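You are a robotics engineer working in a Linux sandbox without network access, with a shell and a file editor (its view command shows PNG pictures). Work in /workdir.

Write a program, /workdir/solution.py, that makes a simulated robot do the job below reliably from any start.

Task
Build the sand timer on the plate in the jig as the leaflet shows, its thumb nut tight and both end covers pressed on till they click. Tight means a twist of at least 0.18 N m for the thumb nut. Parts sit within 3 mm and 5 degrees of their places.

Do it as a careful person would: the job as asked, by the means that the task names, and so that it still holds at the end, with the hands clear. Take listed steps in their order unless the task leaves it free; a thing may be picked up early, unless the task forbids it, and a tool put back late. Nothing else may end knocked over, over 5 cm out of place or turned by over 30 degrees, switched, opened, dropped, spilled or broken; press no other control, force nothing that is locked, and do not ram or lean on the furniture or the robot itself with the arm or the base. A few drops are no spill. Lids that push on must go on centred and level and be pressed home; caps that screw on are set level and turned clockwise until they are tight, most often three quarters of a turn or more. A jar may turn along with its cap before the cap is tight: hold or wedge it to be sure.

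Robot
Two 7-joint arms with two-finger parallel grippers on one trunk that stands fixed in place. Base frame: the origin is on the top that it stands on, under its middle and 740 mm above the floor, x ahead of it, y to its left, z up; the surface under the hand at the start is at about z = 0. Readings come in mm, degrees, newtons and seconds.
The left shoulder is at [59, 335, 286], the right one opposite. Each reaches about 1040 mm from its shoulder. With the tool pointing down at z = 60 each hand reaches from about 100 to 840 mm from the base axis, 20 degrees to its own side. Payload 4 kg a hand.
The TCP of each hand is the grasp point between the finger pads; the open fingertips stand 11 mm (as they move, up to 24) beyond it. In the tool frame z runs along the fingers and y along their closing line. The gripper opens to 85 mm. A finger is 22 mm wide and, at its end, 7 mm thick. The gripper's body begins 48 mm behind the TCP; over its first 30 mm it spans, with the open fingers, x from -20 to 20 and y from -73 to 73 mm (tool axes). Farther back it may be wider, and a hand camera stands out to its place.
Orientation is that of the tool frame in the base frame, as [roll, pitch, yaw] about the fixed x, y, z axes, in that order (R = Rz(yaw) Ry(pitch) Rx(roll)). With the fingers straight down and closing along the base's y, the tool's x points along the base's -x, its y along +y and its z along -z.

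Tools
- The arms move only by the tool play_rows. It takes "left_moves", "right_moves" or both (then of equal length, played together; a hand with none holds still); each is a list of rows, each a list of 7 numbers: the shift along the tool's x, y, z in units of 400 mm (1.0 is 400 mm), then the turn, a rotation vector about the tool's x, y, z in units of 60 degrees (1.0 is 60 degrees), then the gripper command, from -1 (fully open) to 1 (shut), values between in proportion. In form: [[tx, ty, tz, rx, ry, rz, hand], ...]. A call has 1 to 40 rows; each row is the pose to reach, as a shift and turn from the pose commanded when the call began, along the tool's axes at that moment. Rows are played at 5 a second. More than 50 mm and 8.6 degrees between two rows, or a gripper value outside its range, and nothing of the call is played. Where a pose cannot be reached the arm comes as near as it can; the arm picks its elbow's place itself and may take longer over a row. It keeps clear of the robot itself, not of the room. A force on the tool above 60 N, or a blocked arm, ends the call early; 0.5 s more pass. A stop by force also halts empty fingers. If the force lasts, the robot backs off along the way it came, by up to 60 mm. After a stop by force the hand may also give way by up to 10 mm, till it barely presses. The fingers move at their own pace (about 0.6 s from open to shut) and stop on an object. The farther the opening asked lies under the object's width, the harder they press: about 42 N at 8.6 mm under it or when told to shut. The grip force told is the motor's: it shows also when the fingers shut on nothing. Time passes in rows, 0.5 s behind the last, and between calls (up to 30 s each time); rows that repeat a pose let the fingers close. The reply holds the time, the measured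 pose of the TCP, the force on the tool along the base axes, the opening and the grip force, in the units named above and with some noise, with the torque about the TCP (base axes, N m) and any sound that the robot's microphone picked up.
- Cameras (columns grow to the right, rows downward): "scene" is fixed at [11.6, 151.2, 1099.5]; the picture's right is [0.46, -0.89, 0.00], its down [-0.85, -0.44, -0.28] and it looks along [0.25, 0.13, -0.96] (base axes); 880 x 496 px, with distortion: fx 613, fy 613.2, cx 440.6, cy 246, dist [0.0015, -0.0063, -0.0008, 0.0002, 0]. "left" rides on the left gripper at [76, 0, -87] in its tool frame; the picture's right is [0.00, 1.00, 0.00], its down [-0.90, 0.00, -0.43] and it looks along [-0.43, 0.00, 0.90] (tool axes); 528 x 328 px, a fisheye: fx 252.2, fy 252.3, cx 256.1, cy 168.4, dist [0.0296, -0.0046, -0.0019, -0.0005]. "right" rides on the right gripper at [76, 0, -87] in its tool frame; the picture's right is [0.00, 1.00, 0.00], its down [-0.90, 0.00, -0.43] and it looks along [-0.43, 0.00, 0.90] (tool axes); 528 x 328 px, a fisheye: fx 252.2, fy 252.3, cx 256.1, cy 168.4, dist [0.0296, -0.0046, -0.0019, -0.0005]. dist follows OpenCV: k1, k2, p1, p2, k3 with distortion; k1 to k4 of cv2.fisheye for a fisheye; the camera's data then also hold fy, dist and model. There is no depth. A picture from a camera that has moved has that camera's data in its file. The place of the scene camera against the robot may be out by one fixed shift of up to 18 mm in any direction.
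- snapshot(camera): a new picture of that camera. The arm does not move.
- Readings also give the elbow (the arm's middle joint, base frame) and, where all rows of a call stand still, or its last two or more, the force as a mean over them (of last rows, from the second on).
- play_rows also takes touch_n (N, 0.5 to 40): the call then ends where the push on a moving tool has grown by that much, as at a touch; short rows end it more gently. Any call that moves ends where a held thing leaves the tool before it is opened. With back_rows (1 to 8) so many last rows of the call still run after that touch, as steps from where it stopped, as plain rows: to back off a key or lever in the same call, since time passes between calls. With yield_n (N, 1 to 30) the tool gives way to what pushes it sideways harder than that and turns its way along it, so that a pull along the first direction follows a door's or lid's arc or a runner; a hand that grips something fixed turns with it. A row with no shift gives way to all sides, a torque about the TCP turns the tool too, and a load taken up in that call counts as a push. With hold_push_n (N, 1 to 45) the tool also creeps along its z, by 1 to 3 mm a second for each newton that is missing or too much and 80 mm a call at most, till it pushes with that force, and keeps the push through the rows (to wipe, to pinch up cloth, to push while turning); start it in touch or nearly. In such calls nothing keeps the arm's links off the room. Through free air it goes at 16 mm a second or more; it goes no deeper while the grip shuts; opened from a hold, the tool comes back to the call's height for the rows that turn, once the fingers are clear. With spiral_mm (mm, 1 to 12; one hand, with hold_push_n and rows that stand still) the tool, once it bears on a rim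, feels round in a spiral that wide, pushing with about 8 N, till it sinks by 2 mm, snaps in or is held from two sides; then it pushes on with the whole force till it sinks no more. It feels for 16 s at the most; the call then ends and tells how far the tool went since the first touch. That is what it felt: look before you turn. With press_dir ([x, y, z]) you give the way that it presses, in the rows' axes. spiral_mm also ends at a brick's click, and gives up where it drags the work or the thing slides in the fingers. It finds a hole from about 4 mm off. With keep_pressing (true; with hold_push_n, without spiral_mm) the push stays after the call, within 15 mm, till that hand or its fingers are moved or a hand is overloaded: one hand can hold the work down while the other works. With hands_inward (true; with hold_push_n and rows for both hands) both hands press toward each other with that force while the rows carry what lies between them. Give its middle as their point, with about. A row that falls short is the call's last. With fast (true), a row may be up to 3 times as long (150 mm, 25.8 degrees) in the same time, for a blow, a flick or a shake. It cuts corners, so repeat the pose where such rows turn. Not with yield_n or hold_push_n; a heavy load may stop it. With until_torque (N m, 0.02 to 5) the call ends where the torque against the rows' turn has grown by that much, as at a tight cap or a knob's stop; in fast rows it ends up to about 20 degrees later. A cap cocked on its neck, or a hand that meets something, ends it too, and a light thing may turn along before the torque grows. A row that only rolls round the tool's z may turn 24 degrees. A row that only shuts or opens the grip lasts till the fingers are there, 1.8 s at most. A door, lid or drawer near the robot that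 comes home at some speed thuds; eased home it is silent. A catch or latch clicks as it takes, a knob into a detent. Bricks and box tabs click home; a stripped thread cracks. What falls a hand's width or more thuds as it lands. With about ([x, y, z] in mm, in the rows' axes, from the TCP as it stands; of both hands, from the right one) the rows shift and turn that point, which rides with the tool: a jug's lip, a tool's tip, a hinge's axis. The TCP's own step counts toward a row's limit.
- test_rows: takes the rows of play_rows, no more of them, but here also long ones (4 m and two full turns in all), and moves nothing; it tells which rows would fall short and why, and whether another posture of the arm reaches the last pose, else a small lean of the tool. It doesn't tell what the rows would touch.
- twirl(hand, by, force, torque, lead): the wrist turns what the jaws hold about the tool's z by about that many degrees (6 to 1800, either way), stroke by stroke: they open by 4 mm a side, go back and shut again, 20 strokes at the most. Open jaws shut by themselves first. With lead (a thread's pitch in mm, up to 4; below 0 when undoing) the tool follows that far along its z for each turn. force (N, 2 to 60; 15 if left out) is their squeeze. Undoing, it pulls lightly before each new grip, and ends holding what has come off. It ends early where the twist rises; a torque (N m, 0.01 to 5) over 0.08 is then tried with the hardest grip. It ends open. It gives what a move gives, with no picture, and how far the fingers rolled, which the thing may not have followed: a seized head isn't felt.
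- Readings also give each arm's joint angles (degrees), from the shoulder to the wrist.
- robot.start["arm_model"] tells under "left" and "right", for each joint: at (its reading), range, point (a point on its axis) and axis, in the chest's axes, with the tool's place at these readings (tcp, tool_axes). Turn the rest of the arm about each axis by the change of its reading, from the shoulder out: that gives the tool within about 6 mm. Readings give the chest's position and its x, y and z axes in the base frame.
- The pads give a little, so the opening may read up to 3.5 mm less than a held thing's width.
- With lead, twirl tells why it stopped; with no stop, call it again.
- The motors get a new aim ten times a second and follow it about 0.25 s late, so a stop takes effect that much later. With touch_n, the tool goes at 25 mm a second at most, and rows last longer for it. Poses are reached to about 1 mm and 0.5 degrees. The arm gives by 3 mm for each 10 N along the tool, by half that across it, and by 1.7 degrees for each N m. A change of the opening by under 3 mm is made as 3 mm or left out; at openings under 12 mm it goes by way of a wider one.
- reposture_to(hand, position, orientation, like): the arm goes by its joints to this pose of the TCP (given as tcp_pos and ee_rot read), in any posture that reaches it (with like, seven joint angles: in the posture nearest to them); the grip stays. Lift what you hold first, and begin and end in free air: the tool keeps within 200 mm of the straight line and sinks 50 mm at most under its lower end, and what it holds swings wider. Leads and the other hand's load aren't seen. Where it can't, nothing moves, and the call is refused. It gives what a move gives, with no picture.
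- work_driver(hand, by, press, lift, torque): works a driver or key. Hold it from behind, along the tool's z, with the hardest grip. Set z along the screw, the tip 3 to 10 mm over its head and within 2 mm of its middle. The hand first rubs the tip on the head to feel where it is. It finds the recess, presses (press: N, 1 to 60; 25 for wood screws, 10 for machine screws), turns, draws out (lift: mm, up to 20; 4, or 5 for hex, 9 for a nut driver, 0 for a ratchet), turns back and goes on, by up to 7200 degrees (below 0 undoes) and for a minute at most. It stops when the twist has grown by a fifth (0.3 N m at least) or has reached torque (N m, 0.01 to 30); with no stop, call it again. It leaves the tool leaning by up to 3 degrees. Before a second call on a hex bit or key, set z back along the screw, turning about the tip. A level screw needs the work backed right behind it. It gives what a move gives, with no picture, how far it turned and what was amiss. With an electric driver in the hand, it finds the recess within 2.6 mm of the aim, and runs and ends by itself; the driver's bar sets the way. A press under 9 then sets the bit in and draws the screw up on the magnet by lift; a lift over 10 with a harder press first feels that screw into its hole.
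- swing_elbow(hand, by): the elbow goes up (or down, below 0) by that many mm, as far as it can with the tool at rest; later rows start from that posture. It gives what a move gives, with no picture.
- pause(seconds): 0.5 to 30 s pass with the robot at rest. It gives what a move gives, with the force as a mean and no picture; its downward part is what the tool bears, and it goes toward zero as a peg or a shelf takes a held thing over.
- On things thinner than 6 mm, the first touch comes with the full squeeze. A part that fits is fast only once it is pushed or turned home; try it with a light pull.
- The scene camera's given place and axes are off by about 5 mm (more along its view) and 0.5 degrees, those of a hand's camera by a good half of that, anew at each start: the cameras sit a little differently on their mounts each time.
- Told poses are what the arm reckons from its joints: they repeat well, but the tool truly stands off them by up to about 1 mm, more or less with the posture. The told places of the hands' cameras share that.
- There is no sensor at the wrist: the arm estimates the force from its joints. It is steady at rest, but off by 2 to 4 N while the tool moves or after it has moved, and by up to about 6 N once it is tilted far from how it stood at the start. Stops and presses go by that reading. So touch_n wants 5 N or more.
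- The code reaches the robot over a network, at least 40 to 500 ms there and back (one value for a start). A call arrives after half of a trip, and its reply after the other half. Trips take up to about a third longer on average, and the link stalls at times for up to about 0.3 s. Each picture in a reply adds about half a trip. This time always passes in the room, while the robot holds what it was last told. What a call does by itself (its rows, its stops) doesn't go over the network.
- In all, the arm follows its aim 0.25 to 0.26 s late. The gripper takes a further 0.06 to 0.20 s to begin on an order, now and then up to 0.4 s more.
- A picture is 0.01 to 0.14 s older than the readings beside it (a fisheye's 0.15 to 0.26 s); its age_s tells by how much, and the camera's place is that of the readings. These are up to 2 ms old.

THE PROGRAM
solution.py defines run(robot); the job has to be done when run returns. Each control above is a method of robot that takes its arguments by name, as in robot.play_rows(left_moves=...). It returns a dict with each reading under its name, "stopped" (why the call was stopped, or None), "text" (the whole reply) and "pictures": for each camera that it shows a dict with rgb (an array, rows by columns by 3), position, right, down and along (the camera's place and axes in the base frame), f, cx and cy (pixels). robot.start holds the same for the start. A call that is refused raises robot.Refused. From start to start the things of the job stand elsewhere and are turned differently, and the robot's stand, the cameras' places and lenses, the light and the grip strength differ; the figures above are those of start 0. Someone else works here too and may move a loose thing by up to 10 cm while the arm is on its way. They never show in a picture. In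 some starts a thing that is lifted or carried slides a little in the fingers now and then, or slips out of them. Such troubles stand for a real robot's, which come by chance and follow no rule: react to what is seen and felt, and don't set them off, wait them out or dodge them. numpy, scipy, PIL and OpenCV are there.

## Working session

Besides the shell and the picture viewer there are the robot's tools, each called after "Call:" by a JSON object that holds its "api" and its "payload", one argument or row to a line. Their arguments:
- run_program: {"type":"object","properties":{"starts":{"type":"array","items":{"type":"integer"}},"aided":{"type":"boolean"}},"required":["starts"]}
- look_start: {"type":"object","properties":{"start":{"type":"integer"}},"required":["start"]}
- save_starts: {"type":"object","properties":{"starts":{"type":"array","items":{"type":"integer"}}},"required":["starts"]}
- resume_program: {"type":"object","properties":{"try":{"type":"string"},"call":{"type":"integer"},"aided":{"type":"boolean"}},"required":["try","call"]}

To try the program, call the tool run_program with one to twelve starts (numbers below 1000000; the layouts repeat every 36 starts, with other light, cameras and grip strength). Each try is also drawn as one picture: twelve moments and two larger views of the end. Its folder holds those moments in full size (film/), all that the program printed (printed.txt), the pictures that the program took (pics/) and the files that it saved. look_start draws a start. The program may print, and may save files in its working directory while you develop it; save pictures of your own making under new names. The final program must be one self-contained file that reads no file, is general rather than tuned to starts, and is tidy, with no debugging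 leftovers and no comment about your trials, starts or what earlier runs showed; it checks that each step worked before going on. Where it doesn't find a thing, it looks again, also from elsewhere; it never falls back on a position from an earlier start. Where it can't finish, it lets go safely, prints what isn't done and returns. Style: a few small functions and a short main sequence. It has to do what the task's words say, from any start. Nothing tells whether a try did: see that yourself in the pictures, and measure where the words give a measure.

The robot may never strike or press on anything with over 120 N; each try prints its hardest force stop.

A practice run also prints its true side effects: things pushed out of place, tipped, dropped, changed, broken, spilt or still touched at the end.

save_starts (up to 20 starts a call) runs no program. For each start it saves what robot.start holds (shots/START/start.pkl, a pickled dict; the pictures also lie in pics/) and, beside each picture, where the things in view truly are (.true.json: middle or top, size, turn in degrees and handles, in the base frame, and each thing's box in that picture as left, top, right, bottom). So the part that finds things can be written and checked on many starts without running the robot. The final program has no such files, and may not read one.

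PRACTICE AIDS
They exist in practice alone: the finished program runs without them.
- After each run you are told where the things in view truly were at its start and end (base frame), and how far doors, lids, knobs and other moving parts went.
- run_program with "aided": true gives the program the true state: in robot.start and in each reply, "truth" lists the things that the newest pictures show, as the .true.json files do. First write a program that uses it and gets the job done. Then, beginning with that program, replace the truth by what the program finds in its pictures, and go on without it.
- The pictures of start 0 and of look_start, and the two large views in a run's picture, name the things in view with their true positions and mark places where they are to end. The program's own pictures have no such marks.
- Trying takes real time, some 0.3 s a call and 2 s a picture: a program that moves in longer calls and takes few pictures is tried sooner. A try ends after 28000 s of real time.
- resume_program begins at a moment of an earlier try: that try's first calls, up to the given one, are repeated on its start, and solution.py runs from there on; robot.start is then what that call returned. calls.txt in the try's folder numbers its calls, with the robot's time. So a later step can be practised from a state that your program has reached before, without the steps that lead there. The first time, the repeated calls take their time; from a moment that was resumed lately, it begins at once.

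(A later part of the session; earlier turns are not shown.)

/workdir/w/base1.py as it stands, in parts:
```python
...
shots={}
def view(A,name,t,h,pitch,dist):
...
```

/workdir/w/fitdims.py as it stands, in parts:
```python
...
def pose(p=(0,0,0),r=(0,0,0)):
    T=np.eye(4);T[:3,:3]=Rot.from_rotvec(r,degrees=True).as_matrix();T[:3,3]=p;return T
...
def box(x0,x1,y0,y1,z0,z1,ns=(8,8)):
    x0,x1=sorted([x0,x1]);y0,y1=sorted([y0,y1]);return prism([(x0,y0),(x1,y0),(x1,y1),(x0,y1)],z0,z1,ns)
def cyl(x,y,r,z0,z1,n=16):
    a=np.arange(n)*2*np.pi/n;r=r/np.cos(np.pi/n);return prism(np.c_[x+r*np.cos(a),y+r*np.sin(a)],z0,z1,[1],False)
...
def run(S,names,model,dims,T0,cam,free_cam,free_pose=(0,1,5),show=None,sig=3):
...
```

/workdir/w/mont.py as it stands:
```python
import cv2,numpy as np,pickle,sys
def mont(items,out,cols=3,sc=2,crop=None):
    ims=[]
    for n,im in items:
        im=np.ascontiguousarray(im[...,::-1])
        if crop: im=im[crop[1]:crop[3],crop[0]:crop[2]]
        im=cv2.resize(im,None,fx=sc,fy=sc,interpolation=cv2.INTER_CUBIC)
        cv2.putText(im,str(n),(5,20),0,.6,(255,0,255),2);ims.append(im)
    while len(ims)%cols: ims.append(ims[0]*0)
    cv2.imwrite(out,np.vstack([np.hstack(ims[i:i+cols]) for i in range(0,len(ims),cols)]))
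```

View /workdir/w/a.png

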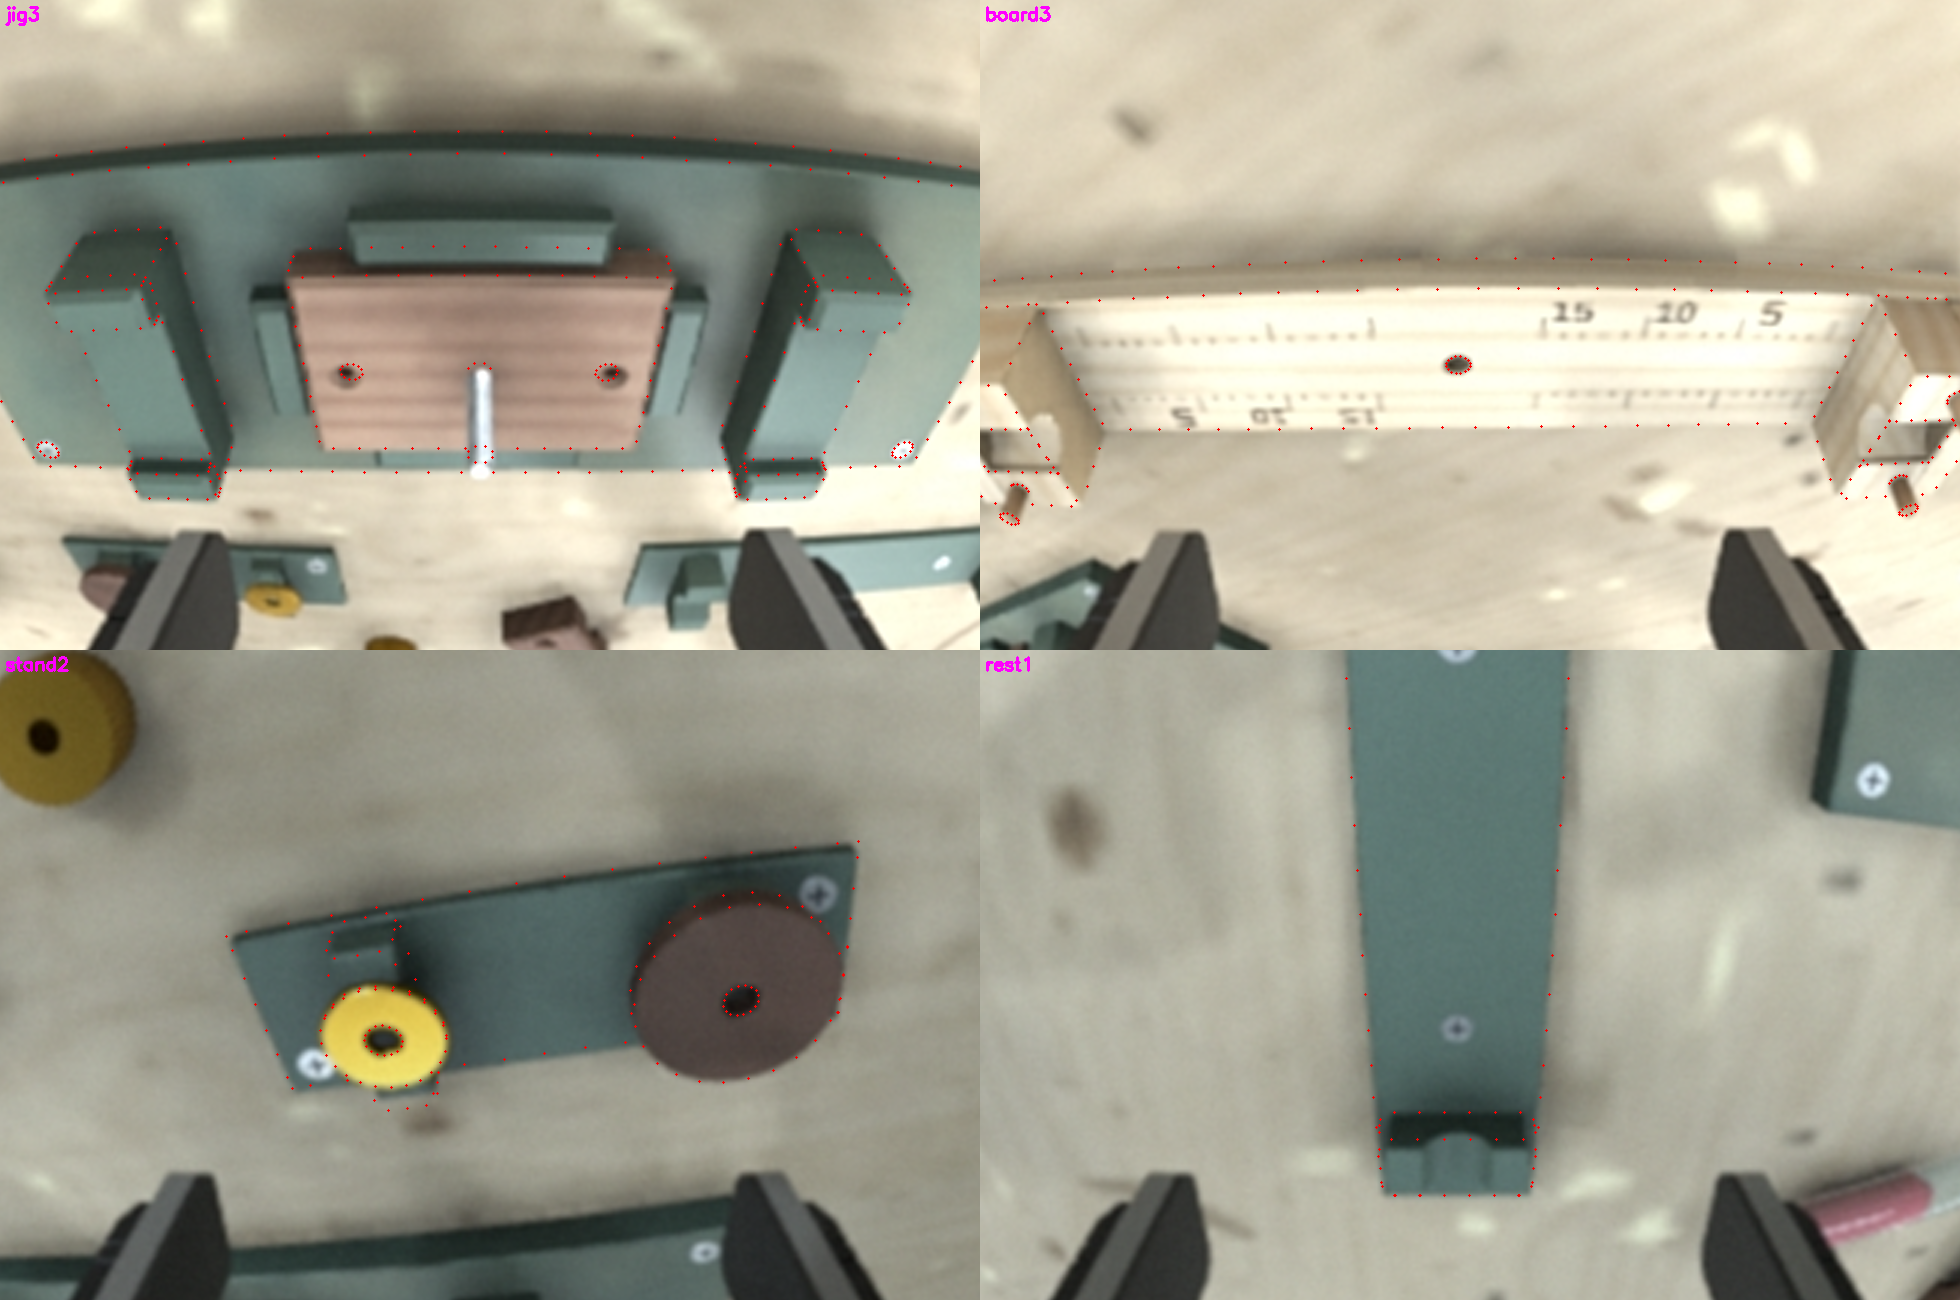

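```bash
cd /workdir; cat > w/fd2.py <<'E'
from fitdims import *
S=pickle.load(open('runs/007_start0/shots.pkl','rb'))
def jig(d):
    s=[box(-155,155,-55,55,0,12,(30,12)),box(-45,45,-30,30,12,d['ph'],(12,10))]
    for i in(1,-1):
        s+=[box(i*d['s0'],i*d['s1'],-d['sw'],d['sw'],12,d['sh'],(4,8))]
        for j in(1,-1): s+=[cyl(i*d['sx'],j*d['sy'],d['sr'],12.2,12.2,12),box(i*d['s0'],i*d['s1'],j*d['li'],j*d['sw'],d['sh'],d['lh'],(4,2))]
    return s
dj=dict(ph=23,s0=75.5,s1=100.5,sw=38,sh=30,sx=147,sy=46,sr=4,li=26.6,lh=36)
cl,o1=run(S,[n for n in S if n.startswith('jig')],jig,dj,pose([370,210,0],[0,0,-90]),np.zeros(6),1,(0,1,2,5))
cr,o2=run(S,[n for n in S if n.startswith('rjig')],jig,dj,pose([370,210,0],[0,0,-90]),np.zeros(6),1,(0,1,2,5))
def board(d):
    s=[box(-140,140,-26,26,d['z0'],10,(30,6)),cyl(0,0,d['hr'],10,10)]
    for i in(1,-1):
        s+=[box(i*d['b0'],i*140,-26,26,10,d['h'],(5,8)),box(i*(d['b0']+.1),i*d['g1'],-d['gw'],d['gw'],d['h'],d['h']+.01,(5,4))]+[cyl(i*d['px'],j*d['py'],d['pr'],d['h'],d['ph'],12) for j in(1,-1)]
    return s
_,o3=run(S,[n for n in S if n.startswith('b')],board,dict(z0=0,hr=3.3,b0=106,h=38,g1=129.5,gw=9.3,px=123,py=18,pr=3,ph=49),pose([295,568,0],[0,0,-124]),cl,0,(0,1,2,5))
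def cover(d): return [box(-17,17,-26,26,0,d['h'],(8,10))]+[cyl(0,j*d['py'],d['r'],d['hz'],d['hz'],12) for j in(1,-1)]
_,o4=run(S,[n for n in S if n.startswith('cover')],cover,dict(h=17,py=18,r=4,hz=17.1),pose([451,-125,0],[0,0,162]),cr,0,(0,1,2,5))
_,o5=run(S,[n for n in S if n.startswith('nut')],lambda d:[cyl(0,0,d['R'],0,d['h'],24),cyl(0,0,d['r'],d['h'],d['h'])],dict(R=13,h=11,r=3),pose([165,250,0]),cr,0,(0,1,2))
pickle.dump((cl,cr),open('w/cal0.pkl','wb'))
mont(o4+o5[1:],'w/a.png',2,2,(560,270,1020,560))
E
cd /workdir; PYTHONPATH=w python3 w/fd2.py
```

```text
Traceback (most recent call last):
  File "/workdir/w/fd2.py", line 1, in <module>
    from fitdims import *
  File "/workdir/w/fitdims.py", line 2, in <module>
    import numpy as np,cv2,pickle
ModuleNotFoundError: No module named 'cv2'
```

View /workdir/w/a.png

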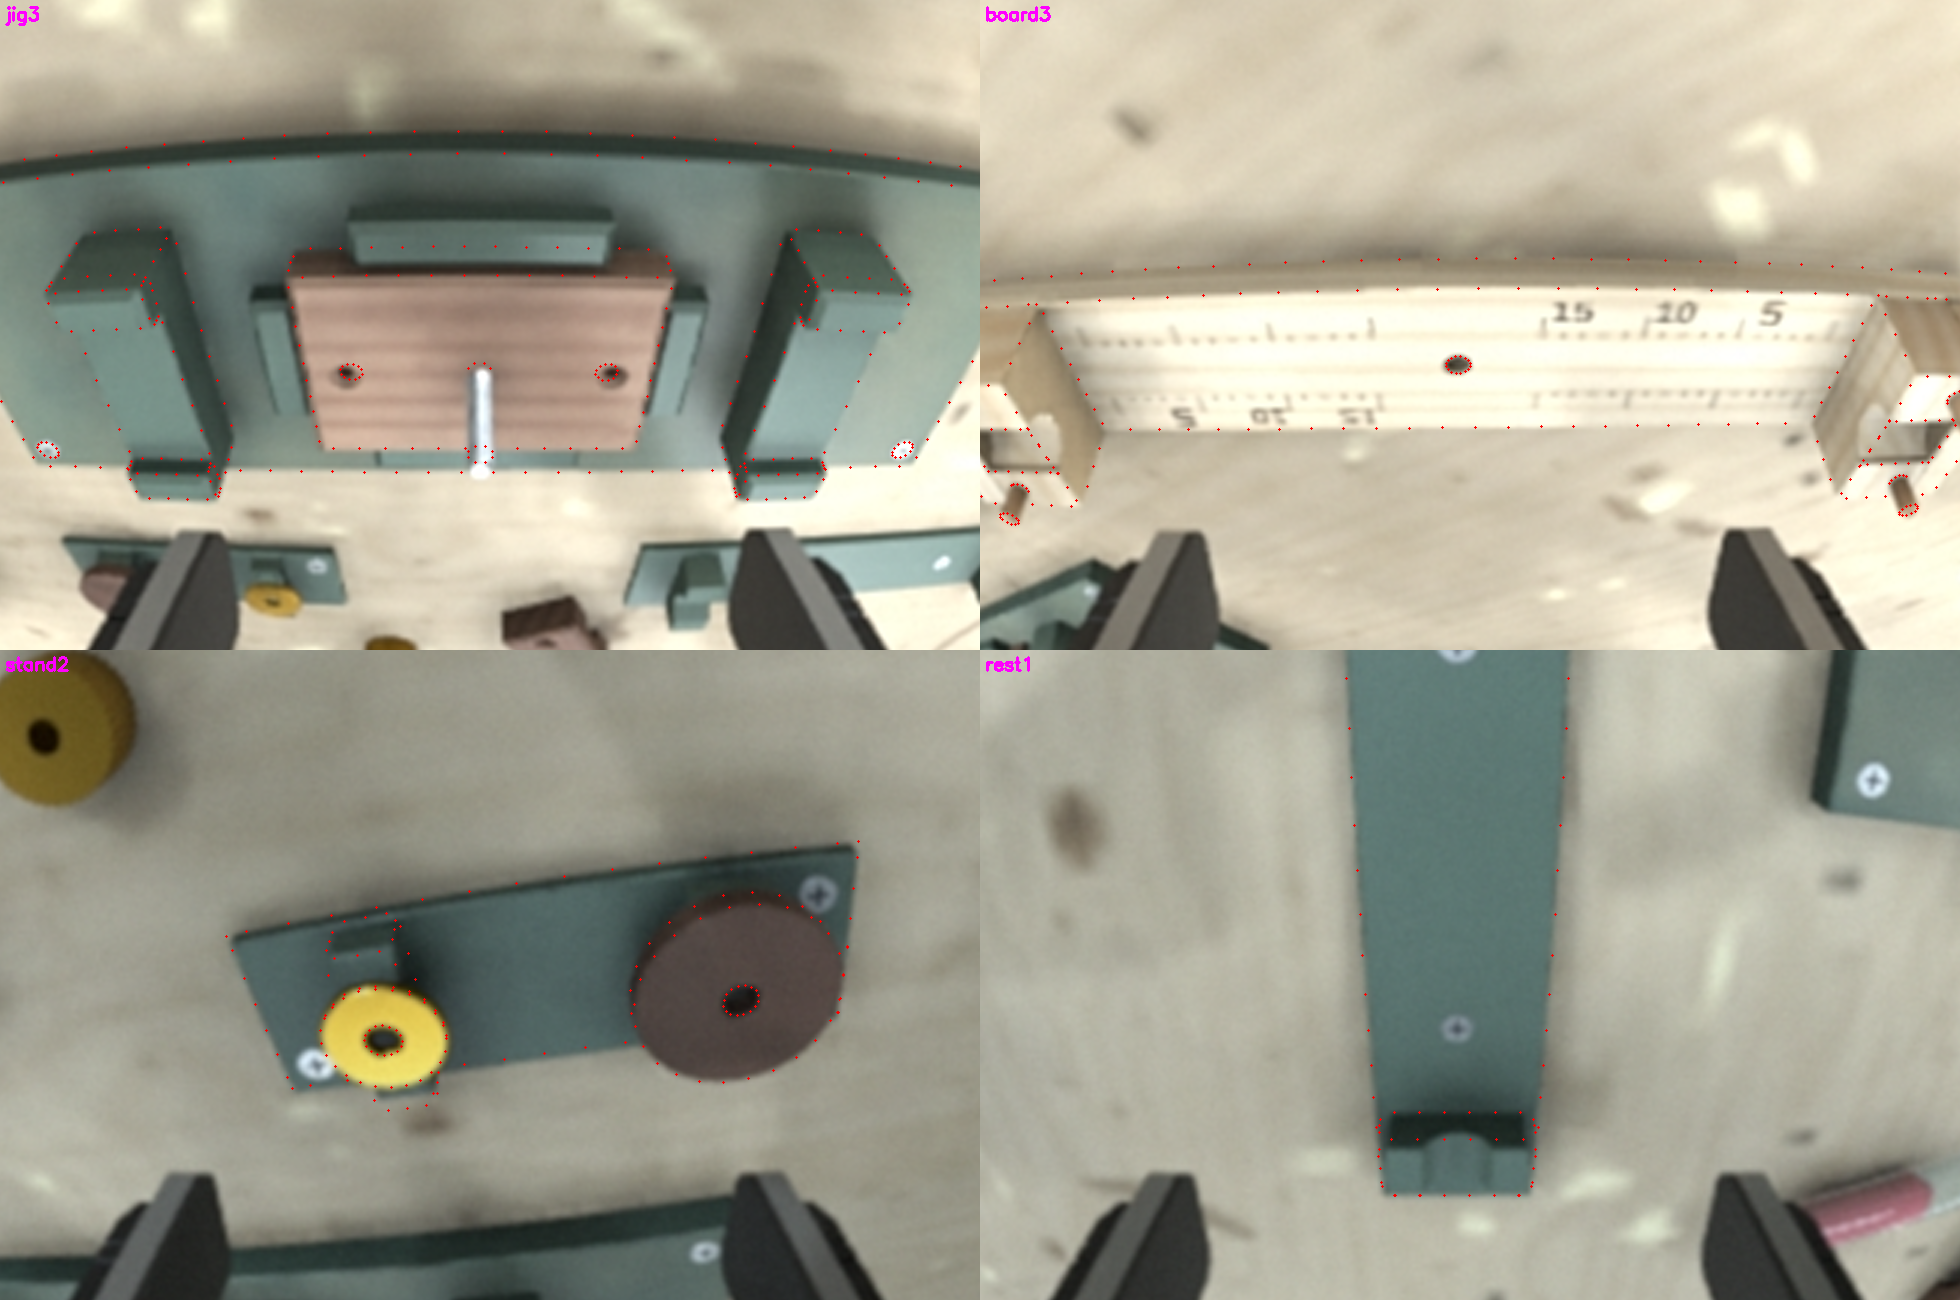

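```bash
cd /workdir; python3 w/fd2.py && python3 -c "
import cv2;a=cv2.imread('w/a.png');cv2.imwrite('w/a.png',cv2.resize(a,None,fx=.6,fy=.6,interpolation=cv2.INTER_AREA))"
```

```text
jig0 pose [369.66 209.29   0.52] [0.   0.   0.05] cam [-2.25 -1.15 -2.24 -0.08 -0.04  0.13] med 0.23
   {'ph': 23.69, 's0': 75.35, 's1': 100.32, 'sw': 38.04, 'sh': 31.42, 'sx': 146.5, 'sy': 46.11, 'sr': 4.01, 'li': 26.61, 'lh': 37.13}
   view shifts [0.11 0.14 0.13 0.02 0.02 0.02]
rjig0 pose [370.65 211.5   -1.23] [-0.    0.   -0.16] cam [-0.45 -0.03 -0.22 -0.06 -0.25  0.11] med 0.21
   {'ph': 24.23, 's0': 75.46, 's1': 100.51, 'sw': 38.05, 'sh': 30.76, 'sx': 146.75, 'sy': 46.18, 'sr': 4.06, 'li': 26.6, 'lh': 36.7}
   view shifts [0.07 0.05 0.15 0.01 0.04 0.01]
board0 pose [294.7  567.49   2.34] [-0.   -0.    0.37] cam [-2.25 -1.15 -2.24 -0.08 -0.04  0.13] med 0.2
   {'z0': -0.67, 'hr': 3.13, 'b0': 106.33, 'h': 37.43, 'g1': 129.33, 'gw': 9.33, 'px': 123.16, 'py': 18.03, 'pr': 2.75, 'ph': 47.22}
   view shifts [0.3  0.26 0.36 0.02 0.05 0.04]
cover0 pose [ 451.13 -123.78   -0.57] [-0.   -0.   -0.43] cam [-0.45 -0.03 -0.22 -0.06 -0.25  0.11] med 0.13
   {'h': 15.24, 'py': 18.11, 'r': 4.62, 'hz': 16.62}
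   view shifts [0.18 0.28 0.29 0.02 0.01 0.01]
nut0 pose [165.3  251.56  -0.45] [-0. -0. -0.] cam [-0.45 -0.03 -0.22 -0.06 -0.25  0.11] med 0.14
   {'R': 12.69, 'h': 10.67, 'r': 2.97}
   view shifts [0.02 0.02 0.04 0.   0.   0.  ]
```

View /workdir/w/a.png

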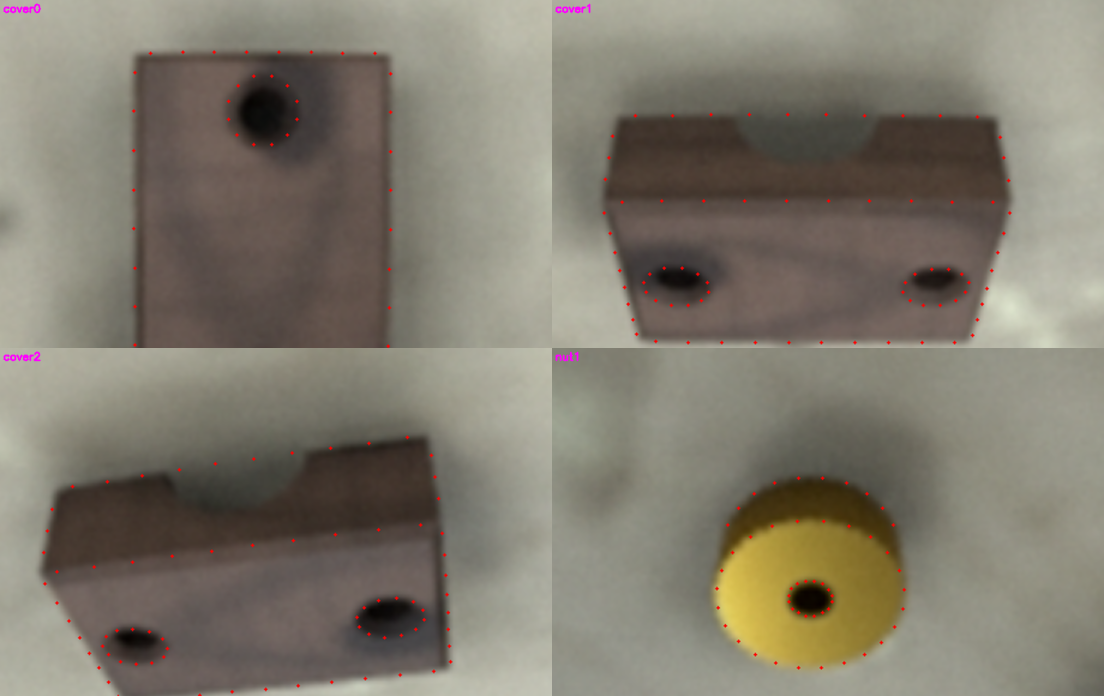

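```bash
cd /workdir; mkdir -p src; cat > src/a_geom.py <<'E'
"""Builds the sand timer: disc, board, washer, thumb nut, glass, two covers.

Lengths are in mm and angles in degrees. A pose is a 4 x 4 matrix. A part's own
frame has its origin under its middle (the glass: on its axis), x along the timer.
"""
import itertools

import cv2
import numpy as np
from numpy.linalg import inv, norm
from scipy.spatial.transform import Rotation


class Trouble(Exception):
    """A step did not work out."""


# ---------------------------------------------------------------- geometry

def pose(x=0, y=0, z=0, rx=0, ry=0, rz=0):
    T = np.eye(4)
    T[:3, :3] = Rotation.from_rotvec([rx, ry, rz], degrees=True).as_matrix()
    T[:3, 3] = x, y, z
    return T


def apply(T, points):
    return np.asarray(points, float) @ T[:3, :3].T + T[:3, 3]


def turn_of(T):
    return Rotation.from_matrix(T[:3, :3]).as_rotvec(degrees=True)


def yaw_of(T):
    return np.degrees(np.arctan2(T[1, 0], T[0, 0]))


def tilt_of(T):
    return np.degrees(np.arccos(np.clip(T[2, 2], -1, 1)))


def wrap(angle):
    return (angle + 180) % 360 - 180


def unit(v):
    return v / (norm(v, axis=-1, keepdims=True) + 1e-12)


def tool(x, y, z, heading, lean=0):
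    """A hand pointing down, its camera toward heading, its fingers swung that way by lean."""
    return pose(x, y, z, rz=heading) @ pose(ry=-lean) @ pose(rx=180)


def raised(T, by):
    return pose(z=by) @ T


class Solid:
    """A convex prism: its bounding planes, and points with directions along its edges."""

    def __init__(self, corners, z0, z1, spacing=4.0):
        corners = np.array(corners, float)
        sides = np.roll(corners, -1, 0) - corners
        out = unit(sides)[:, ::-1] * [1, -1]
        self.planes = np.r_[np.c_[out, 0 * out[:, 0], -(out * corners).sum(1)],
                            [[0, 0, 1, -z1], [0, 0, -1, z0]]]

        def spread(length):
            count = max(1, int(length / spacing))
            return (np.arange(count) + .5) / count
        edges = [[*(corner + s * side), z, *unit(side), 0] for corner, side in zip(corners, sides)
                 for s in spread(norm(side)) for z in {z0, z1}]
        if len(corners) <= 4 and z1 > z0:
            edges += [[*corner, z0 + s * (z1 - z0), 0, 0, 1] for corner in corners for s in spread(z1 - z0)]
        self.edges = np.array(edges)

    def moved(self, T):
        self.planes = self.planes @ inv(T)
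        self.edges = np.c_[apply(T, self.edges[:, :3]), self.edges[:, 3:] @ T[:3, :3].T]
        return self


def block(x, y, length, width, z0, z1, spacing=4.0):
    corners = [x, y] + np.array([[-1, -1], [1, -1], [1, 1], [-1, 1]]) * [length / 2, width / 2]
    return Solid(corners, z0, z1, spacing)


def rod(x, y, diameter, z0, z1):
    count = 28 if diameter > 12 else 10
    angles = np.arange(count) * 2 * np.pi / count
    radius = diameter / 2 / np.cos(np.pi / count)
    return Solid([x, y] + radius * np.c_[np.cos(angles), np.sin(angles)], z0, z1, spacing=99)


BOTH = (1, -1)
FOUR = list(itertools.product(BOTH, BOTH))
SHAPES = {
    'jig': [block(0, 0, 310, 110, 0, 12), block(0, 0, 90, 60, 12, 24), rod(0, 0, 6, 24, 56),
            *[block(88 * i, 0, 25, 76, 12, 31) for i in BOTH],
            *[block(88 * i, 32.3 * j, 25, 11.4, 31, 37) for i, j in FOUR],
            *[rod(146.6 * i, 46.1 * j, 8, 12.2, 12.2) for i, j in FOUR]],
    'racks': [block(-115, -135, 122, 41, 0, 4), block(173, -135, 212, 44, 0, 4),
              *[block(x, -135, 12, 37, 4, 13) for x in (-82, -148)],
              *[block(173 + 83 * i, -135, 17, 40, 4, 20) for i in BOTH]],
    'leaflet': [Solid([(-96, 0), (96, 0), (38, 265)], -210, 210, 20).moved(pose(rz=90) @ pose(rx=90))],
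    'disc': [rod(0, 0, 39.8, 0, 6), rod(0, 0, 6.7, 6, 6)],
    'washer': [rod(0, 0, 23.8, 0, 3), rod(0, 0, 7, 3, 3)],
    'nut': [rod(0, 0, 25.4, 0, 11), rod(0, 0, 6, 11, 11)],
    'cover': [block(0, 0, 34, 52, 0, 15.5, 3), *[rod(0, 18 * j, 9.2, 17, 17) for j in BOTH]],
    'board': [block(0, 0, 280, 52, 0, 12), rod(0, 0, 6.3, 12, 12),
              *[block(123 * i, 0, 34, 52, 12, 39.5, 3) for i in BOTH],
              *[block(117.8 * i, 0, 23.2, 18.6, 39.6, 39.6, 3) for i in BOTH],
              *[rod(123 * i, 18 * j, 5.6, 39.5, 49.5) for i, j in FOUR]],
    'glass': [rod(0, 0, 18, -128, 128).moved(pose(ry=90))],
    'robot': [rod(0, 0, 130, 0, 130), rod(0, 0, 60, 0, 900), *[rod(60, 330 * j, 104, 0, 340) for j in BOTH]],
}


def fingertip(opening):
    """How far the fingertips stand beyond the TCP."""
    return np.sqrt(57.15 ** 2 - (opening / 2 - 4.9) ** 2) - 32.2


def gripper(opening):
    """The hand's solids in the tool frame."""
    tip, pad = fingertip(opening), opening / 2
    return [*[block(0, j * (pad + 4), 22, 8, tip - 12, tip) for j in BOTH],
            *[block(0, j * (pad + 9), 24, 18, tip - 38, tip - 12, 8) for j in BOTH],
            *[block(0, j * (pad + 16), 40, 32, -48, tip - 32, 10) for j in BOTH],
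            block(0, 0, 40, 146, -100, -42, 15)]


E
cat > w/collect.py <<'E'
import pickle
np.set_printoptions(precision=2,suppress=True,linewidth=150)
class Hand:
    def __init__(s,robot,side):
        s.r=robot;s.side=side;s.sign=1 if side=='left' else -1;s.sh=np.array([60,330*s.sign,286.]);s.read(robot.start);s.aim=s.T;s.g=-1
    def read(s,o):
        T=np.eye(4);T[:3,:3]=Rotation.from_euler('xyz',o[s.side+'_ee_rot'],degrees=True).as_matrix();T[:3,3]=o[s.side+'_tcp_pos'];s.T=T
        s.q=np.array(o[s.side+'_joint angles']);s.el=np.array(o[s.side+'_elbow'])
    def polar(s,T):
        d=T[:2,3]-s.sh[:2];az=np.degrees(np.arctan2(d[1],d[0]))
        return np.array([norm(d),az,T[2,3],wrap(np.degrees(np.arctan2(T[0,1],-T[1,1]))-az)])
    def sweep(s,A,B):
        a,b=s.polar(A),s.polar(B)
        if abs(a[3])>120: a[3]+=360*round((-s.sign*s.q[6]-a[3])/360)
        ra,rb=pose(rz=-a[1]-a[3])@A,pose(rz=-b[1]-b[3])@B;rest=turn_of(inv(ra)@rb);d=b-a
        n=int(max(np.hypot(norm(d[[0,2]]),np.radians(d[1])*max(a[0],b[0]))/45,(abs(d[1]+d[3])+norm(rest))/8))+1
        out=[]
        for t in np.arange(1,n+1)/n:
            r,az,z,tw=a+t*d;T=pose(rz=az+tw)@ra@pose(0,0,0,*(rest*t));T[:3,3]=s.sh[0]+r*np.cos(np.radians(az)),s.sh[1]+r*np.sin(np.radians(az)),z;out.append(T)
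        return out
    def play(s,P):
        while P:
            part,P=P[:20],P[20:]
            rows=[[*map(float,np.r_[D[:3,3]/400,turn_of(D)/60]),s.g] for D in [inv(s.aim)@T for T in part]]
            o=s.r.play_rows(**{s.side+'_moves':rows});s.read(o);s.aim=part[-1]
        return o
    def go(s,T):
        o=s.play(s.sweep(s.aim,T));e=s.T[:3,3]-T[:3,3]
        if norm(e)>2 or o['stopped']:print('SHORT',s.side,T[:3,3],e,o['stopped'],s.q)
        return e
def run(robot):
    H=[Hand(robot,'left'),Hand(robot,'right')];V=[]
    for h in H:
        T=h.aim.copy();T[2,3]=380;h.go(T);h.go(tool(190,687*h.sign,380,70*h.sign))
    for h in H:
        for x,y,lean in [(230,480,12),(460,330,12),(690,130,22),(250,130,12)]:
            h.go(tool(x,y*h.sign,380,0,lean));q=h.q.round();el=h.el
            h.read(robot.pause(seconds=.5))
            V.append((robot.snapshot(camera=h.side)['pictures'][h.side],h.T,h.side))
        h.go(tool(190,687*h.sign,380,70*h.sign))
    V.append((robot.snapshot(camera='scene')['pictures']['scene'],None,'scene'))
    pickle.dump(V,open('views.pkl','wb'))
    if TEST:
        h=H[0];T=tool(400,300,400,0)
        print('go',h.go(T),h.q,h.el)
        o=robot.swing_elbow(hand='left',by=200);h.read(o);print(o['text'][-500:],h.T[:3,3]-T[:3,3])
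        for k in range(4): print('same',h.go(T))
        for k in range(8): T=pose(0,0,-3)@T;print('down',h.go(T),turn_of(h.T@inv(T)))
        for k in range(6): T=pose(.3,0,0)@T;print('x',h.go(T))
        for k in range(3): h.read(robot.pause(seconds=1));print('pause',h.T[:3,3]-T[:3,3])
        for k in range(4): T=pose(0,0,-10)@T;h.play([T]*4);print('down rep',h.T[:3,3]-T[:3,3])
E
(cat src/a_geom.py w/collect.py; echo "TEST=1") > solution.py
```

```text
(no output)
```

Call:
{"api": "run_program", "payload": {
  "starts": [0]
}}

```text
start 0: the program ran to its end; ended at 88 s after 59 calls; force stops 0; side effects: none; picture: runs/008_start0/film.png
truly, at the start (base frame, mm): spacer disc middle [235.0, 358.0, 16.0], turned -90.0 degrees; brass washer middle [235.0, 292.0, 15.0], turned -90.0 degrees; scale board middle [295.0, 568.0, 25.0], turned -124.0 degrees; sand glass middle [440.0, -49.0, 9.0], turned -162.0 degrees; thumb nut middle [165.0, 250.0, 6.0], turned 176.0 degrees; end cover middle [187.0, 172.0, 9.0], turned 116.0 degrees; end cover middle [451.0, -125.0, 9.0], turned 162.0 degrees; wall plate middle [370.0, 210.0, 34.0], turned -90.0 degrees; leaflet middle [611.0, 284.0, 133.0], turned -98.0 degrees
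truly, at the end (base frame, mm): spacer disc middle [235.0, 358.0, 16.0], turned -90.0 degrees; brass washer middle [235.0, 292.0, 15.0], turned -90.0 degrees; scale board middle [295.0, 568.0, 25.0], turned -124.0 degrees; sand glass middle [440.0, -49.0, 9.0], turned -162.0 degrees; thumb nut middle [165.0, 250.0, 6.0], turned 176.0 degrees; end cover middle [187.0, 172.0, 9.0], turned 116.0 degrees; end cover middle [451.0, -125.0, 9.0], turned 162.0 degrees; leaflet middle [611.0, 284.0, 133.0], turned -98.0 degrees; wall plate middle [370.0, 210.0, 34.0], turned -90.0 degrees
go [0.5 0.4 0.4] [10.8  3.5  6.7 85.8 -0.5 90.6 -4. ] [ 86.9 330.1 706. ]
6, -4.1]
left_elbow: [86.9, 330.1, 706.0]
left hand out of reach, approached as far as the arm can: row 1
right_tcp_pos: [190.3, -686.8, 380.6]
right_ee_rot: [179.9, -0.2, -70.1]
right_wrist_force: [1.3, 0.4, 0.1]
right_ft_torque: [0.04, 0.22, 0.15]
right_gripper_width: 85.2
right_gripper_force: 0.1
right_joint angles: [-13.6, 17.6, 77.8, 84.9, -17.1, 91.1, 20.4]
right_elbow: [187.0, -371.2, 685.0]
chest position: [-0.1, 0.0, 285.9]
chest axes: [[1.0, 0.0, 0.0], [0.0, 1.0, 0.0], [0.0, 0.0, 1.0]] [0.5 0.2 0.4]
same [0.5 0.2 0.3]
same [0.5 0.2 0.3]
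same [0.5 0.2 0.3]
same [0.5 0.3 0.3]
down [0.5 0.2 0.3] [-0.2 -0.1 -0. ]
down [0.6 0.3 0. ] [-0.2 -0.1 -0. ]
down [0.6 0.  0.2] [-0.2 -0.1 -0. ]
down [0.7 0.1 0.3] [-0.2 -0.1 -0. ]
down [0.7 0.3 0.4] [-0.2 -0.1 -0. ]
down [0.4 0.2 0.2] [-0.2 -0.1 -0. ]
down [ 0.6  0.  -0.5] [-0.2 -0.1 -0. ]
down [ 0.7  0.3 -0.2] [-0.2 -0.1 -0. ]
x [ 0.4  0.3 -0.1]
x [ 0.1  0.3 -0.1]
x [0.9 0.8 0. ]
x [ 0.8 -0.1  0. ]
x [ 0.6 -0.1 -0.1]
x [ 0.3 -0.1  0. ]
pause [ 0.3 -0.1  0. ]
pause [ 0.3 -0.1 -0.1]
pause [ 0.3 -0.1  0. ]
down rep [-0.  -0.1  0.5]
down rep [ 0.3 -0.2  0.3]
down rep [ 0.3 -0.1  0.4]
down rep [ 0.5 -0.1  0.4]
```

```bash
cd /workdir; cat > src/b_things.py <<'E'
def outline_of(solids):
    return np.vstack([solid.edges for solid in solids])


def depth_in(solids, points):
    """For each point, how far it is outside the nearest solid (below 0: inside)."""
    return np.min([(points @ s.planes[:, :3].T + s.planes[:, 3]).max(-1) for s in solids], 0)


def hidden(solids, points, eye):
    """Which points the solids hide from the eye."""
    result = np.zeros(len(points), bool)
    for solid in solids:
        normals, offsets = solid.planes[:, :3], solid.planes[:, 3]
        rate = (eye - points) @ normals.T + 1e-9
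        cut = -(points @ normals.T + offsets + .05) / rate
        result |= np.where(rate < 0, cut, 0).max(1) < np.where(rate > 0, cut, 1).min(1)
    return result


class Thing:
    """Something on the bench, and where it was last seen (None: not known)."""

    def __init__(self, kind, name=None):
        self.kind, self.name, self.solids = kind, name or kind, SHAPES[kind]
        self.edges = outline_of(self.solids)
        self.pose = None
        self.fitted = False

    def outline(self, eye):
        """Points and directions of the edges that an eye at this place in the thing's frame may see."""
        if self.kind != 'glass':
            return self.edges[~hidden(self.solids, self.edges[:, :3], eye)]
        edges = []
        for x in np.r_[-118:-20:4, 22:120:4]:
            side = unit(np.cross([1, 0, 0], eye - [x, 0, 0])) * (8 if x > 56 else 9)
            edges += [[x, *(j * side[1:]), 1, 0, 0] for j in BOTH]
        for x, radius, way in ((-119, 9, -1), (118.5, 7.8, 1), (58, 7.8, -1)):
            ray = unit(eye - [x, 0, 0])
            side = unit(np.cross([1, 0, 0], ray))
            out = way * np.cross(ray, side)
            edges += [[*([x, 0, 0] + radius * (np.cos(a) * out + np.sin(a) * side)),
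                       *(np.cos(a) * side - np.sin(a) * out)] for a in np.linspace(-1, 1, 9)]
        return np.array(edges)

    def gap(self, points):
        """How near the points come to this thing."""
        local = apply(inv(self.pose), points)
        low, high = self.edges[:, :3].min(0) - 70, self.edges[:, :3].max(0) + 70
        near = local[((local > low) & (local < high)).all(1)]
        return depth_in(self.solids, near).min() if len(near) else 70.


# ---------------------------------------------------------------- pictures

class View:
    """A picture from a hand's camera, with the hand's state when it was taken."""

    def __init__(self, picture, hand):
        self.picture, self.hand, self.tool, self.opening = picture, hand, hand.pose, hand.opening
        self.image = cv2.GaussianBlur(picture['rgb'].astype(np.float32), (0, 0), .6)
        self.told = np.eye(4)
        self.told[:3] = np.transpose([picture[key] for key in ('right', 'down', 'along', 'position')])

    @property
    def camera(self):
        return self.told @ self.hand.camera_error

    def project(self, points, camera=None):
        p = self.picture
        local = apply(inv(self.camera if camera is None else camera), points)
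        angle = np.arctan2(norm(local[..., :2], axis=-1), local[..., 2])[..., None]
        angle = angle * np.polyval([*p['dist'][::-1], 1], np.minimum(angle, 1.3) ** 2)
        return unit(local[..., :2]) * angle * [p['f'], p['fy']] + [p['cx'], p['cy']]

    def shows(self, points):
        """Which points are in the picture and not behind the fingers."""
        pixels, to_tool = self.project(points), inv(self.tool)
        inside = ((pixels > 5) & (pixels < np.array(self.image.shape[1::-1]) - 6)).all(-1)
        inside &= norm(pixels - [self.picture['cx'], self.picture['cy']], axis=-1) < .98 * self.picture['f']
        inside[inside] = ~hidden(gripper(self.opening), apply(to_tool, points[inside]),
                                 apply(to_tool, self.camera[:3, 3]))
        return inside

    def edges_near(self, pixels, normals, span):
        """How far along each normal the best edge lies, and its strength."""
        steps = np.arange(-span - 1, span + 1.1, .5)
        grid = (pixels[:, None] + steps[:, None] * normals[:, None]).astype(np.float32)
        profile = cv2.remap(self.image, grid[..., 0], grid[..., 1], cv2.INTER_CUBIC)
        slope = norm(profile[:, 2:] - profile[:, :-2], axis=2)
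        before, here, after, steps = slope[:, :-2], slope[:, 1:-1], slope[:, 2:], steps[2:-2]
        peaks = here * (here >= np.maximum(before, after))
        best = np.arange(len(pixels)), (peaks * np.exp(-1.4 * (steps / span) ** 2)).argmax(1)
        bend = np.minimum(before - 2 * here + after, -1e-3)
        return steps[best[1]] + np.clip(.25 * (before - after) / bend, -.3, .3)[best], peaks[best]


def visible_edges(view, thing, T, others):
    eye = view.camera[:3, 3]
    edges = thing.outline(apply(inv(T), eye))
    points = apply(T, edges[:, :3])
    keep = view.shows(points)
    for other in others:
        to_other = inv(other.pose)
        keep[keep] = ~hidden(other.solids, apply(to_other, points[keep]), apply(to_other, eye))
    return edges[keep]


def fit(views, thing, guess, slack, others=(), spans=(6, 4, 3, 2, 2)):
    """Lays the thing's edges on those of the pictures, beginning at guess.

    slack is how far the pose may stray (shifts, then turns, in the thing's frame); six more
    figures free the camera on its mount as well. Returns the pose, the share of the edges
    that were found, and the camera's correction.
    """
    seen = [(view, visible_edges(view, thing, guess, others)) for view in views]
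    seen = [(view, edges) for view, edges in seen if len(edges) > 8]
    slack, x = np.array(slack, float), np.zeros(len(slack))
    if not seen:
        return guess, 0., np.eye(4)

    def pixels(x, along=0.):
        return [view.project(apply(guess @ pose(*x[:6]), edges[:, :3] + along * edges[:, 3:]),
                             view.camera @ pose(*x[6:])) for view, edges in seen]
    for span in spans:
        now = pixels(x)
        normals = [unit(b - a)[:, ::-1] * [1, -1] for a, b in zip(now, pixels(x, .1))]
        offset, strength = np.hstack([view.edges_near(p, n, span) for (view, _), p, n in zip(seen, now, normals)])
        now, normals = np.vstack(now), np.vstack(normals)
        J = np.transpose([((np.vstack(pixels(x + .01 * e)) - now) * normals).sum(1) / .01 for e in np.eye(len(x))])
        step = 0 * x
        for width in (1, .5, .3, .2, .2):
            weight = np.minimum(strength / 20, 1) ** 2 / (1 + ((offset - J @ step) / (width * span)) ** 2) ** 2
            step = np.linalg.solve(J.T @ (weight[:, None] * J) + np.diag(slack ** -2),
                                   J.T @ (weight * offset) - x / slack ** 2)
        x = x + step
    found = np.minimum(strength / 6, 1) * (abs(offset - J @ step) < .8)
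    return guess @ pose(*x[:6]), found.mean(), pose(*x[6:])


E
cat > src/d_hand.py <<'E'
# ---------------------------------------------------------------- hands

UPPER_ARM, FOREARM, WRIST_TO_TCP, LINK_RADIUS = 420.8, 314.4, 309.5, 50
WRIST = outline_of([block(28, 0, 152, 110, -200, -72, 20)])[:, :3]


class Slipped(Trouble):
    """The part has left the hand."""


class Hand:
    def __init__(self, robot, side, things):
        self.robot, self.side, self.things = robot, side, things
        self.sign = 1 if side == 'left' else -1
        self.shoulder = np.array([60, 330 * self.sign, 286.])
        self.camera_error = np.eye(4)
        self.jaws = 85.
        self.held = self.hold = None
        self.read(robot.start)
        self.aim = self.pose

    def read(self, reply):
        self.pose = pose(*reply[self.side + '_tcp_pos'])
        self.pose[:3, :3] = Rotation.from_euler('xyz', reply[self.side + '_ee_rot'], degrees=True).as_matrix()
        self.opening = reply[self.side + '_gripper_width']
        self.elbow_height = reply[self.side + '_elbow'][2]
        self.twist = -self.sign * reply[self.side + '_joint angles'][6]
        if self.held:
            self.held.pose = self.pose @ self.hold
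        return reply

    def rows(self, path):
        shifts = [inv(self.aim) @ T for T in path]
        return {self.side + '_moves': [[*map(float, np.r_[D[:3, 3] / 400, turn_of(D) / 60, 1 - self.jaws / 42.5])]
                                       for D in shifts]}

    def play(self, path, **options):
        """Plays the poses; the reply tells whether something stopped them."""
        for i in range(0, len(path), 20):
            reply = self.read(self.robot.play_rows(**self.rows(path[i:i + 20]), **options))
            self.aim = path[i:i + 20][-1]
            if reply['stopped'] or 'hold_push_n' in options or norm((self.aim - self.pose)[:3, 3]) > 5:
                self.aim = self.pose
                break
        if self.held and self.opening < GRASPS[self.held.kind][0][1] - 14 * 0 - 6 and self.opening < self.jaws + 2:
            self.held = None
            raise Slipped('it slipped out of the fingers')
        return reply

    def line(self, goal, step=30):
        shift, turn = goal[:3, 3] - self.aim[:3, 3], turn_of(inv(self.aim) @ goal)
        count = int(max(norm(shift) / step, norm(turn) / 6)) + 1
        return [pose(*shift * t) @ self.aim @ pose(0, 0, 0, *turn * t) for t in np.arange(1, count + 1) / count]

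    def settle(self, goal):
        """Goes straight to goal and takes out what error the readings show."""
        self.play(self.line(goal))
        for _ in range(3):
            error = inv(self.pose) @ goal
            if norm(error[:3, 3]) < .35 and norm(turn_of(error)) < .25:
                break
            self.play(self.line(self.aim @ error))

    def lower(self, by, touch=7):
        """Goes down gently; tells whether it touched something on the way."""
        return bool(self.play(self.line(raised(self.aim, -by), 3), touch_n=touch)['stopped'])

    def lift(self, by):
        self.play(self.line(raised(self.aim, by), 15))

    def grip(self, opening):
        self.jaws = float(np.clip(opening, 0, 85))
        self.play([self.aim] * 2)

    def look(self):
        self.read(self.robot.pause(seconds=.5))
        return View(self.robot.snapshot(camera=self.side)['pictures'][self.side], self)

    def arm(self, T):
        """Elbow and wrist with the elbow up, and how strained that is (1 or more: out of reach)."""
        wrist = T[:3, 3] - WRIST_TO_TCP * T[:3, 2]
        way, span = unit(wrist - self.shoulder), norm(wrist - self.shoulder)
        along = np.clip((UPPER_ARM ** 2 - FOREARM ** 2 + span ** 2) / (2 * span), -UPPER_ARM, UPPER_ARM)
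        across = unit(np.cross(way, [0, 0, 1]))
        elbow = self.shoulder + along * way + np.sqrt(UPPER_ARM ** 2 - along ** 2) * np.cross(across, way)
        forearm = unit(wrist - elbow)
        bend = np.degrees(np.arccos(np.clip(forearm @ T[:3, 2], -1, 1)))
        roll = np.degrees(np.arctan2(across @ T[:3, 2], np.cross(forearm, across) @ T[:3, 2]))
        twist = np.degrees(np.arctan2(forearm @ T[:3, 1], forearm @ T[:3, 0]))
        strain = max(abs(span - 493) / 233, abs(bend - 62) / 50, abs(roll) / 85, abs(twist) / 155,
                     abs(self.polar(T)[3]) / 155)
        return elbow, wrist, strain

    def polar(self, T):
        """Distance and bearing from the shoulder, height, and heading against that bearing."""
        x, y, _ = T[:3, 3] - self.shoulder
        bearing = np.degrees(np.arctan2(y, x))
        return np.array([np.hypot(x, y), bearing, T[2, 3], wrap(np.degrees(np.arctan2(T[0, 1], -T[1, 1])) - bearing)])

    def sweep(self, A, B, coarseness=1.):
        """Poses from A to B round the shoulder, turning the way that the wrist allows."""
        a, b = self.polar(A), self.polar(B)
        for end in a, b:
            if abs(end[3]) > 160:
                end[3] += 360 * round((self.twist - end[3]) / 360)
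        base = pose(rz=-a[1] - a[3]) @ A
        rest, d = turn_of(inv(base) @ pose(rz=-b[1] - b[3]) @ B), b - a
        length = np.hypot(norm(d[[0, 2]]), np.radians(d[1]) * max(a[0], b[0]))
        count = int(max(length / (25 if self.held else 45), (abs(d[1] + d[3]) + norm(rest)) / 8) / coarseness) + 1
        path = []
        for t in np.arange(1, count + 1) / count:
            radius, bearing, z, twist = a + t * d
            path.append(pose(rz=bearing + twist) @ base @ pose(0, 0, 0, *rest * t))
            path[-1][:3, 3] = apply(pose(*self.shoulder[:2], z, rz=bearing), [radius, 0, 0])
        return path

    def body(self, opening, load=None, hold=None):
        """Points on the hand and on its load, in the tool frame."""
        points = [outline_of(gripper(opening))[:, :3], WRIST]
        return np.vstack(points + ([apply(hold, load.edges[::2, :3])] if load else []))

    def gaps(self, path, body, skip=None):
        """How near the body and the arm come to each thing along the path."""
        points = np.vstack([apply(T, body) for T in path])
        gaps = {t: t.gap(points) for t in self.things if t.pose is not None and t is not skip}
        joints = [[self.shoulder, *self.arm(T)[:2], apply(T, [0, 0, -120])] for T in path]
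        links = np.vstack([np.linspace(a, b, 10) for chain in joints for a, b in zip(chain, chain[1:])])
        return {t: min(gap, t.gap(links) - LINK_RADIUS) if t.kind == 'leaflet' else gap for t, gap in gaps.items()}

    def route(self, A, B, load=None, hold=None):
        """Waypoints from A up, over at the lowest clear height, and down to B; None if there are none."""
        body = self.body(self.jaws, load, hold)
        for heights in sorted(itertools.product((55, 100, 160, 230, 300), repeat=2), key=sum):
            a, b = [raised(T, max(0, h - apply(T, body)[:, 2].min())) for T, h in zip((A, B), heights)]
            path = self.sweep(a, b, .4)
            if (all(self.arm(T)[2] < max(1, self.arm(A)[2] + .3 * (self.arm(A)[2] > 1)) for T in path)
                    and min(self.gaps(path, body, load).values()) > 10):
                return [a, b, B]
        return None

    def path(self, waypoints, coarseness=1.):
        pairs = zip([self.aim, *waypoints], waypoints)
        return [T for A, B in pairs if not np.allclose(A, B) for T in self.sweep(A, B, coarseness)] or [self.aim]

    def can_follow(self, waypoints):
        path = self.path(waypoints, 2)
        return 'short' not in self.robot.test_rows(**self.rows(path[::-(len(path) // 40 + 1)][::-1]))['text']

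    def travel(self, goal):
        waypoints = self.route(self.aim, goal, self.held, self.hold)
        if waypoints is None:
            raise Trouble('there is no clear way for the hand')
        for _ in range(3):
            stopped = self.play(self.path(waypoints))['stopped']
            droop = self.arm(self.aim)[0][2] - self.elbow_height
            if droop > 15:
                self.read(self.robot.swing_elbow(hand=self.side, by=float(droop)))
            if norm((self.pose - goal)[:3, 3]) < 5 and norm(turn_of(inv(self.pose) @ goal)) < 2:
                return
            waypoints = self.route(self.aim, goal, self.held, self.hold)
            if waypoints is None:
                break
        raise Trouble(f'the hand did not arrive ({stopped})')

    def park(self):
        rest = tool(190, 687 * self.sign, 340, 70 * self.sign)
        if norm((self.pose - rest)[:3, 3]) > 20:
            self.travel(rest)


E
cat > w/t_plan.py <<'E'
E
echo
```

```text
(no output)
```

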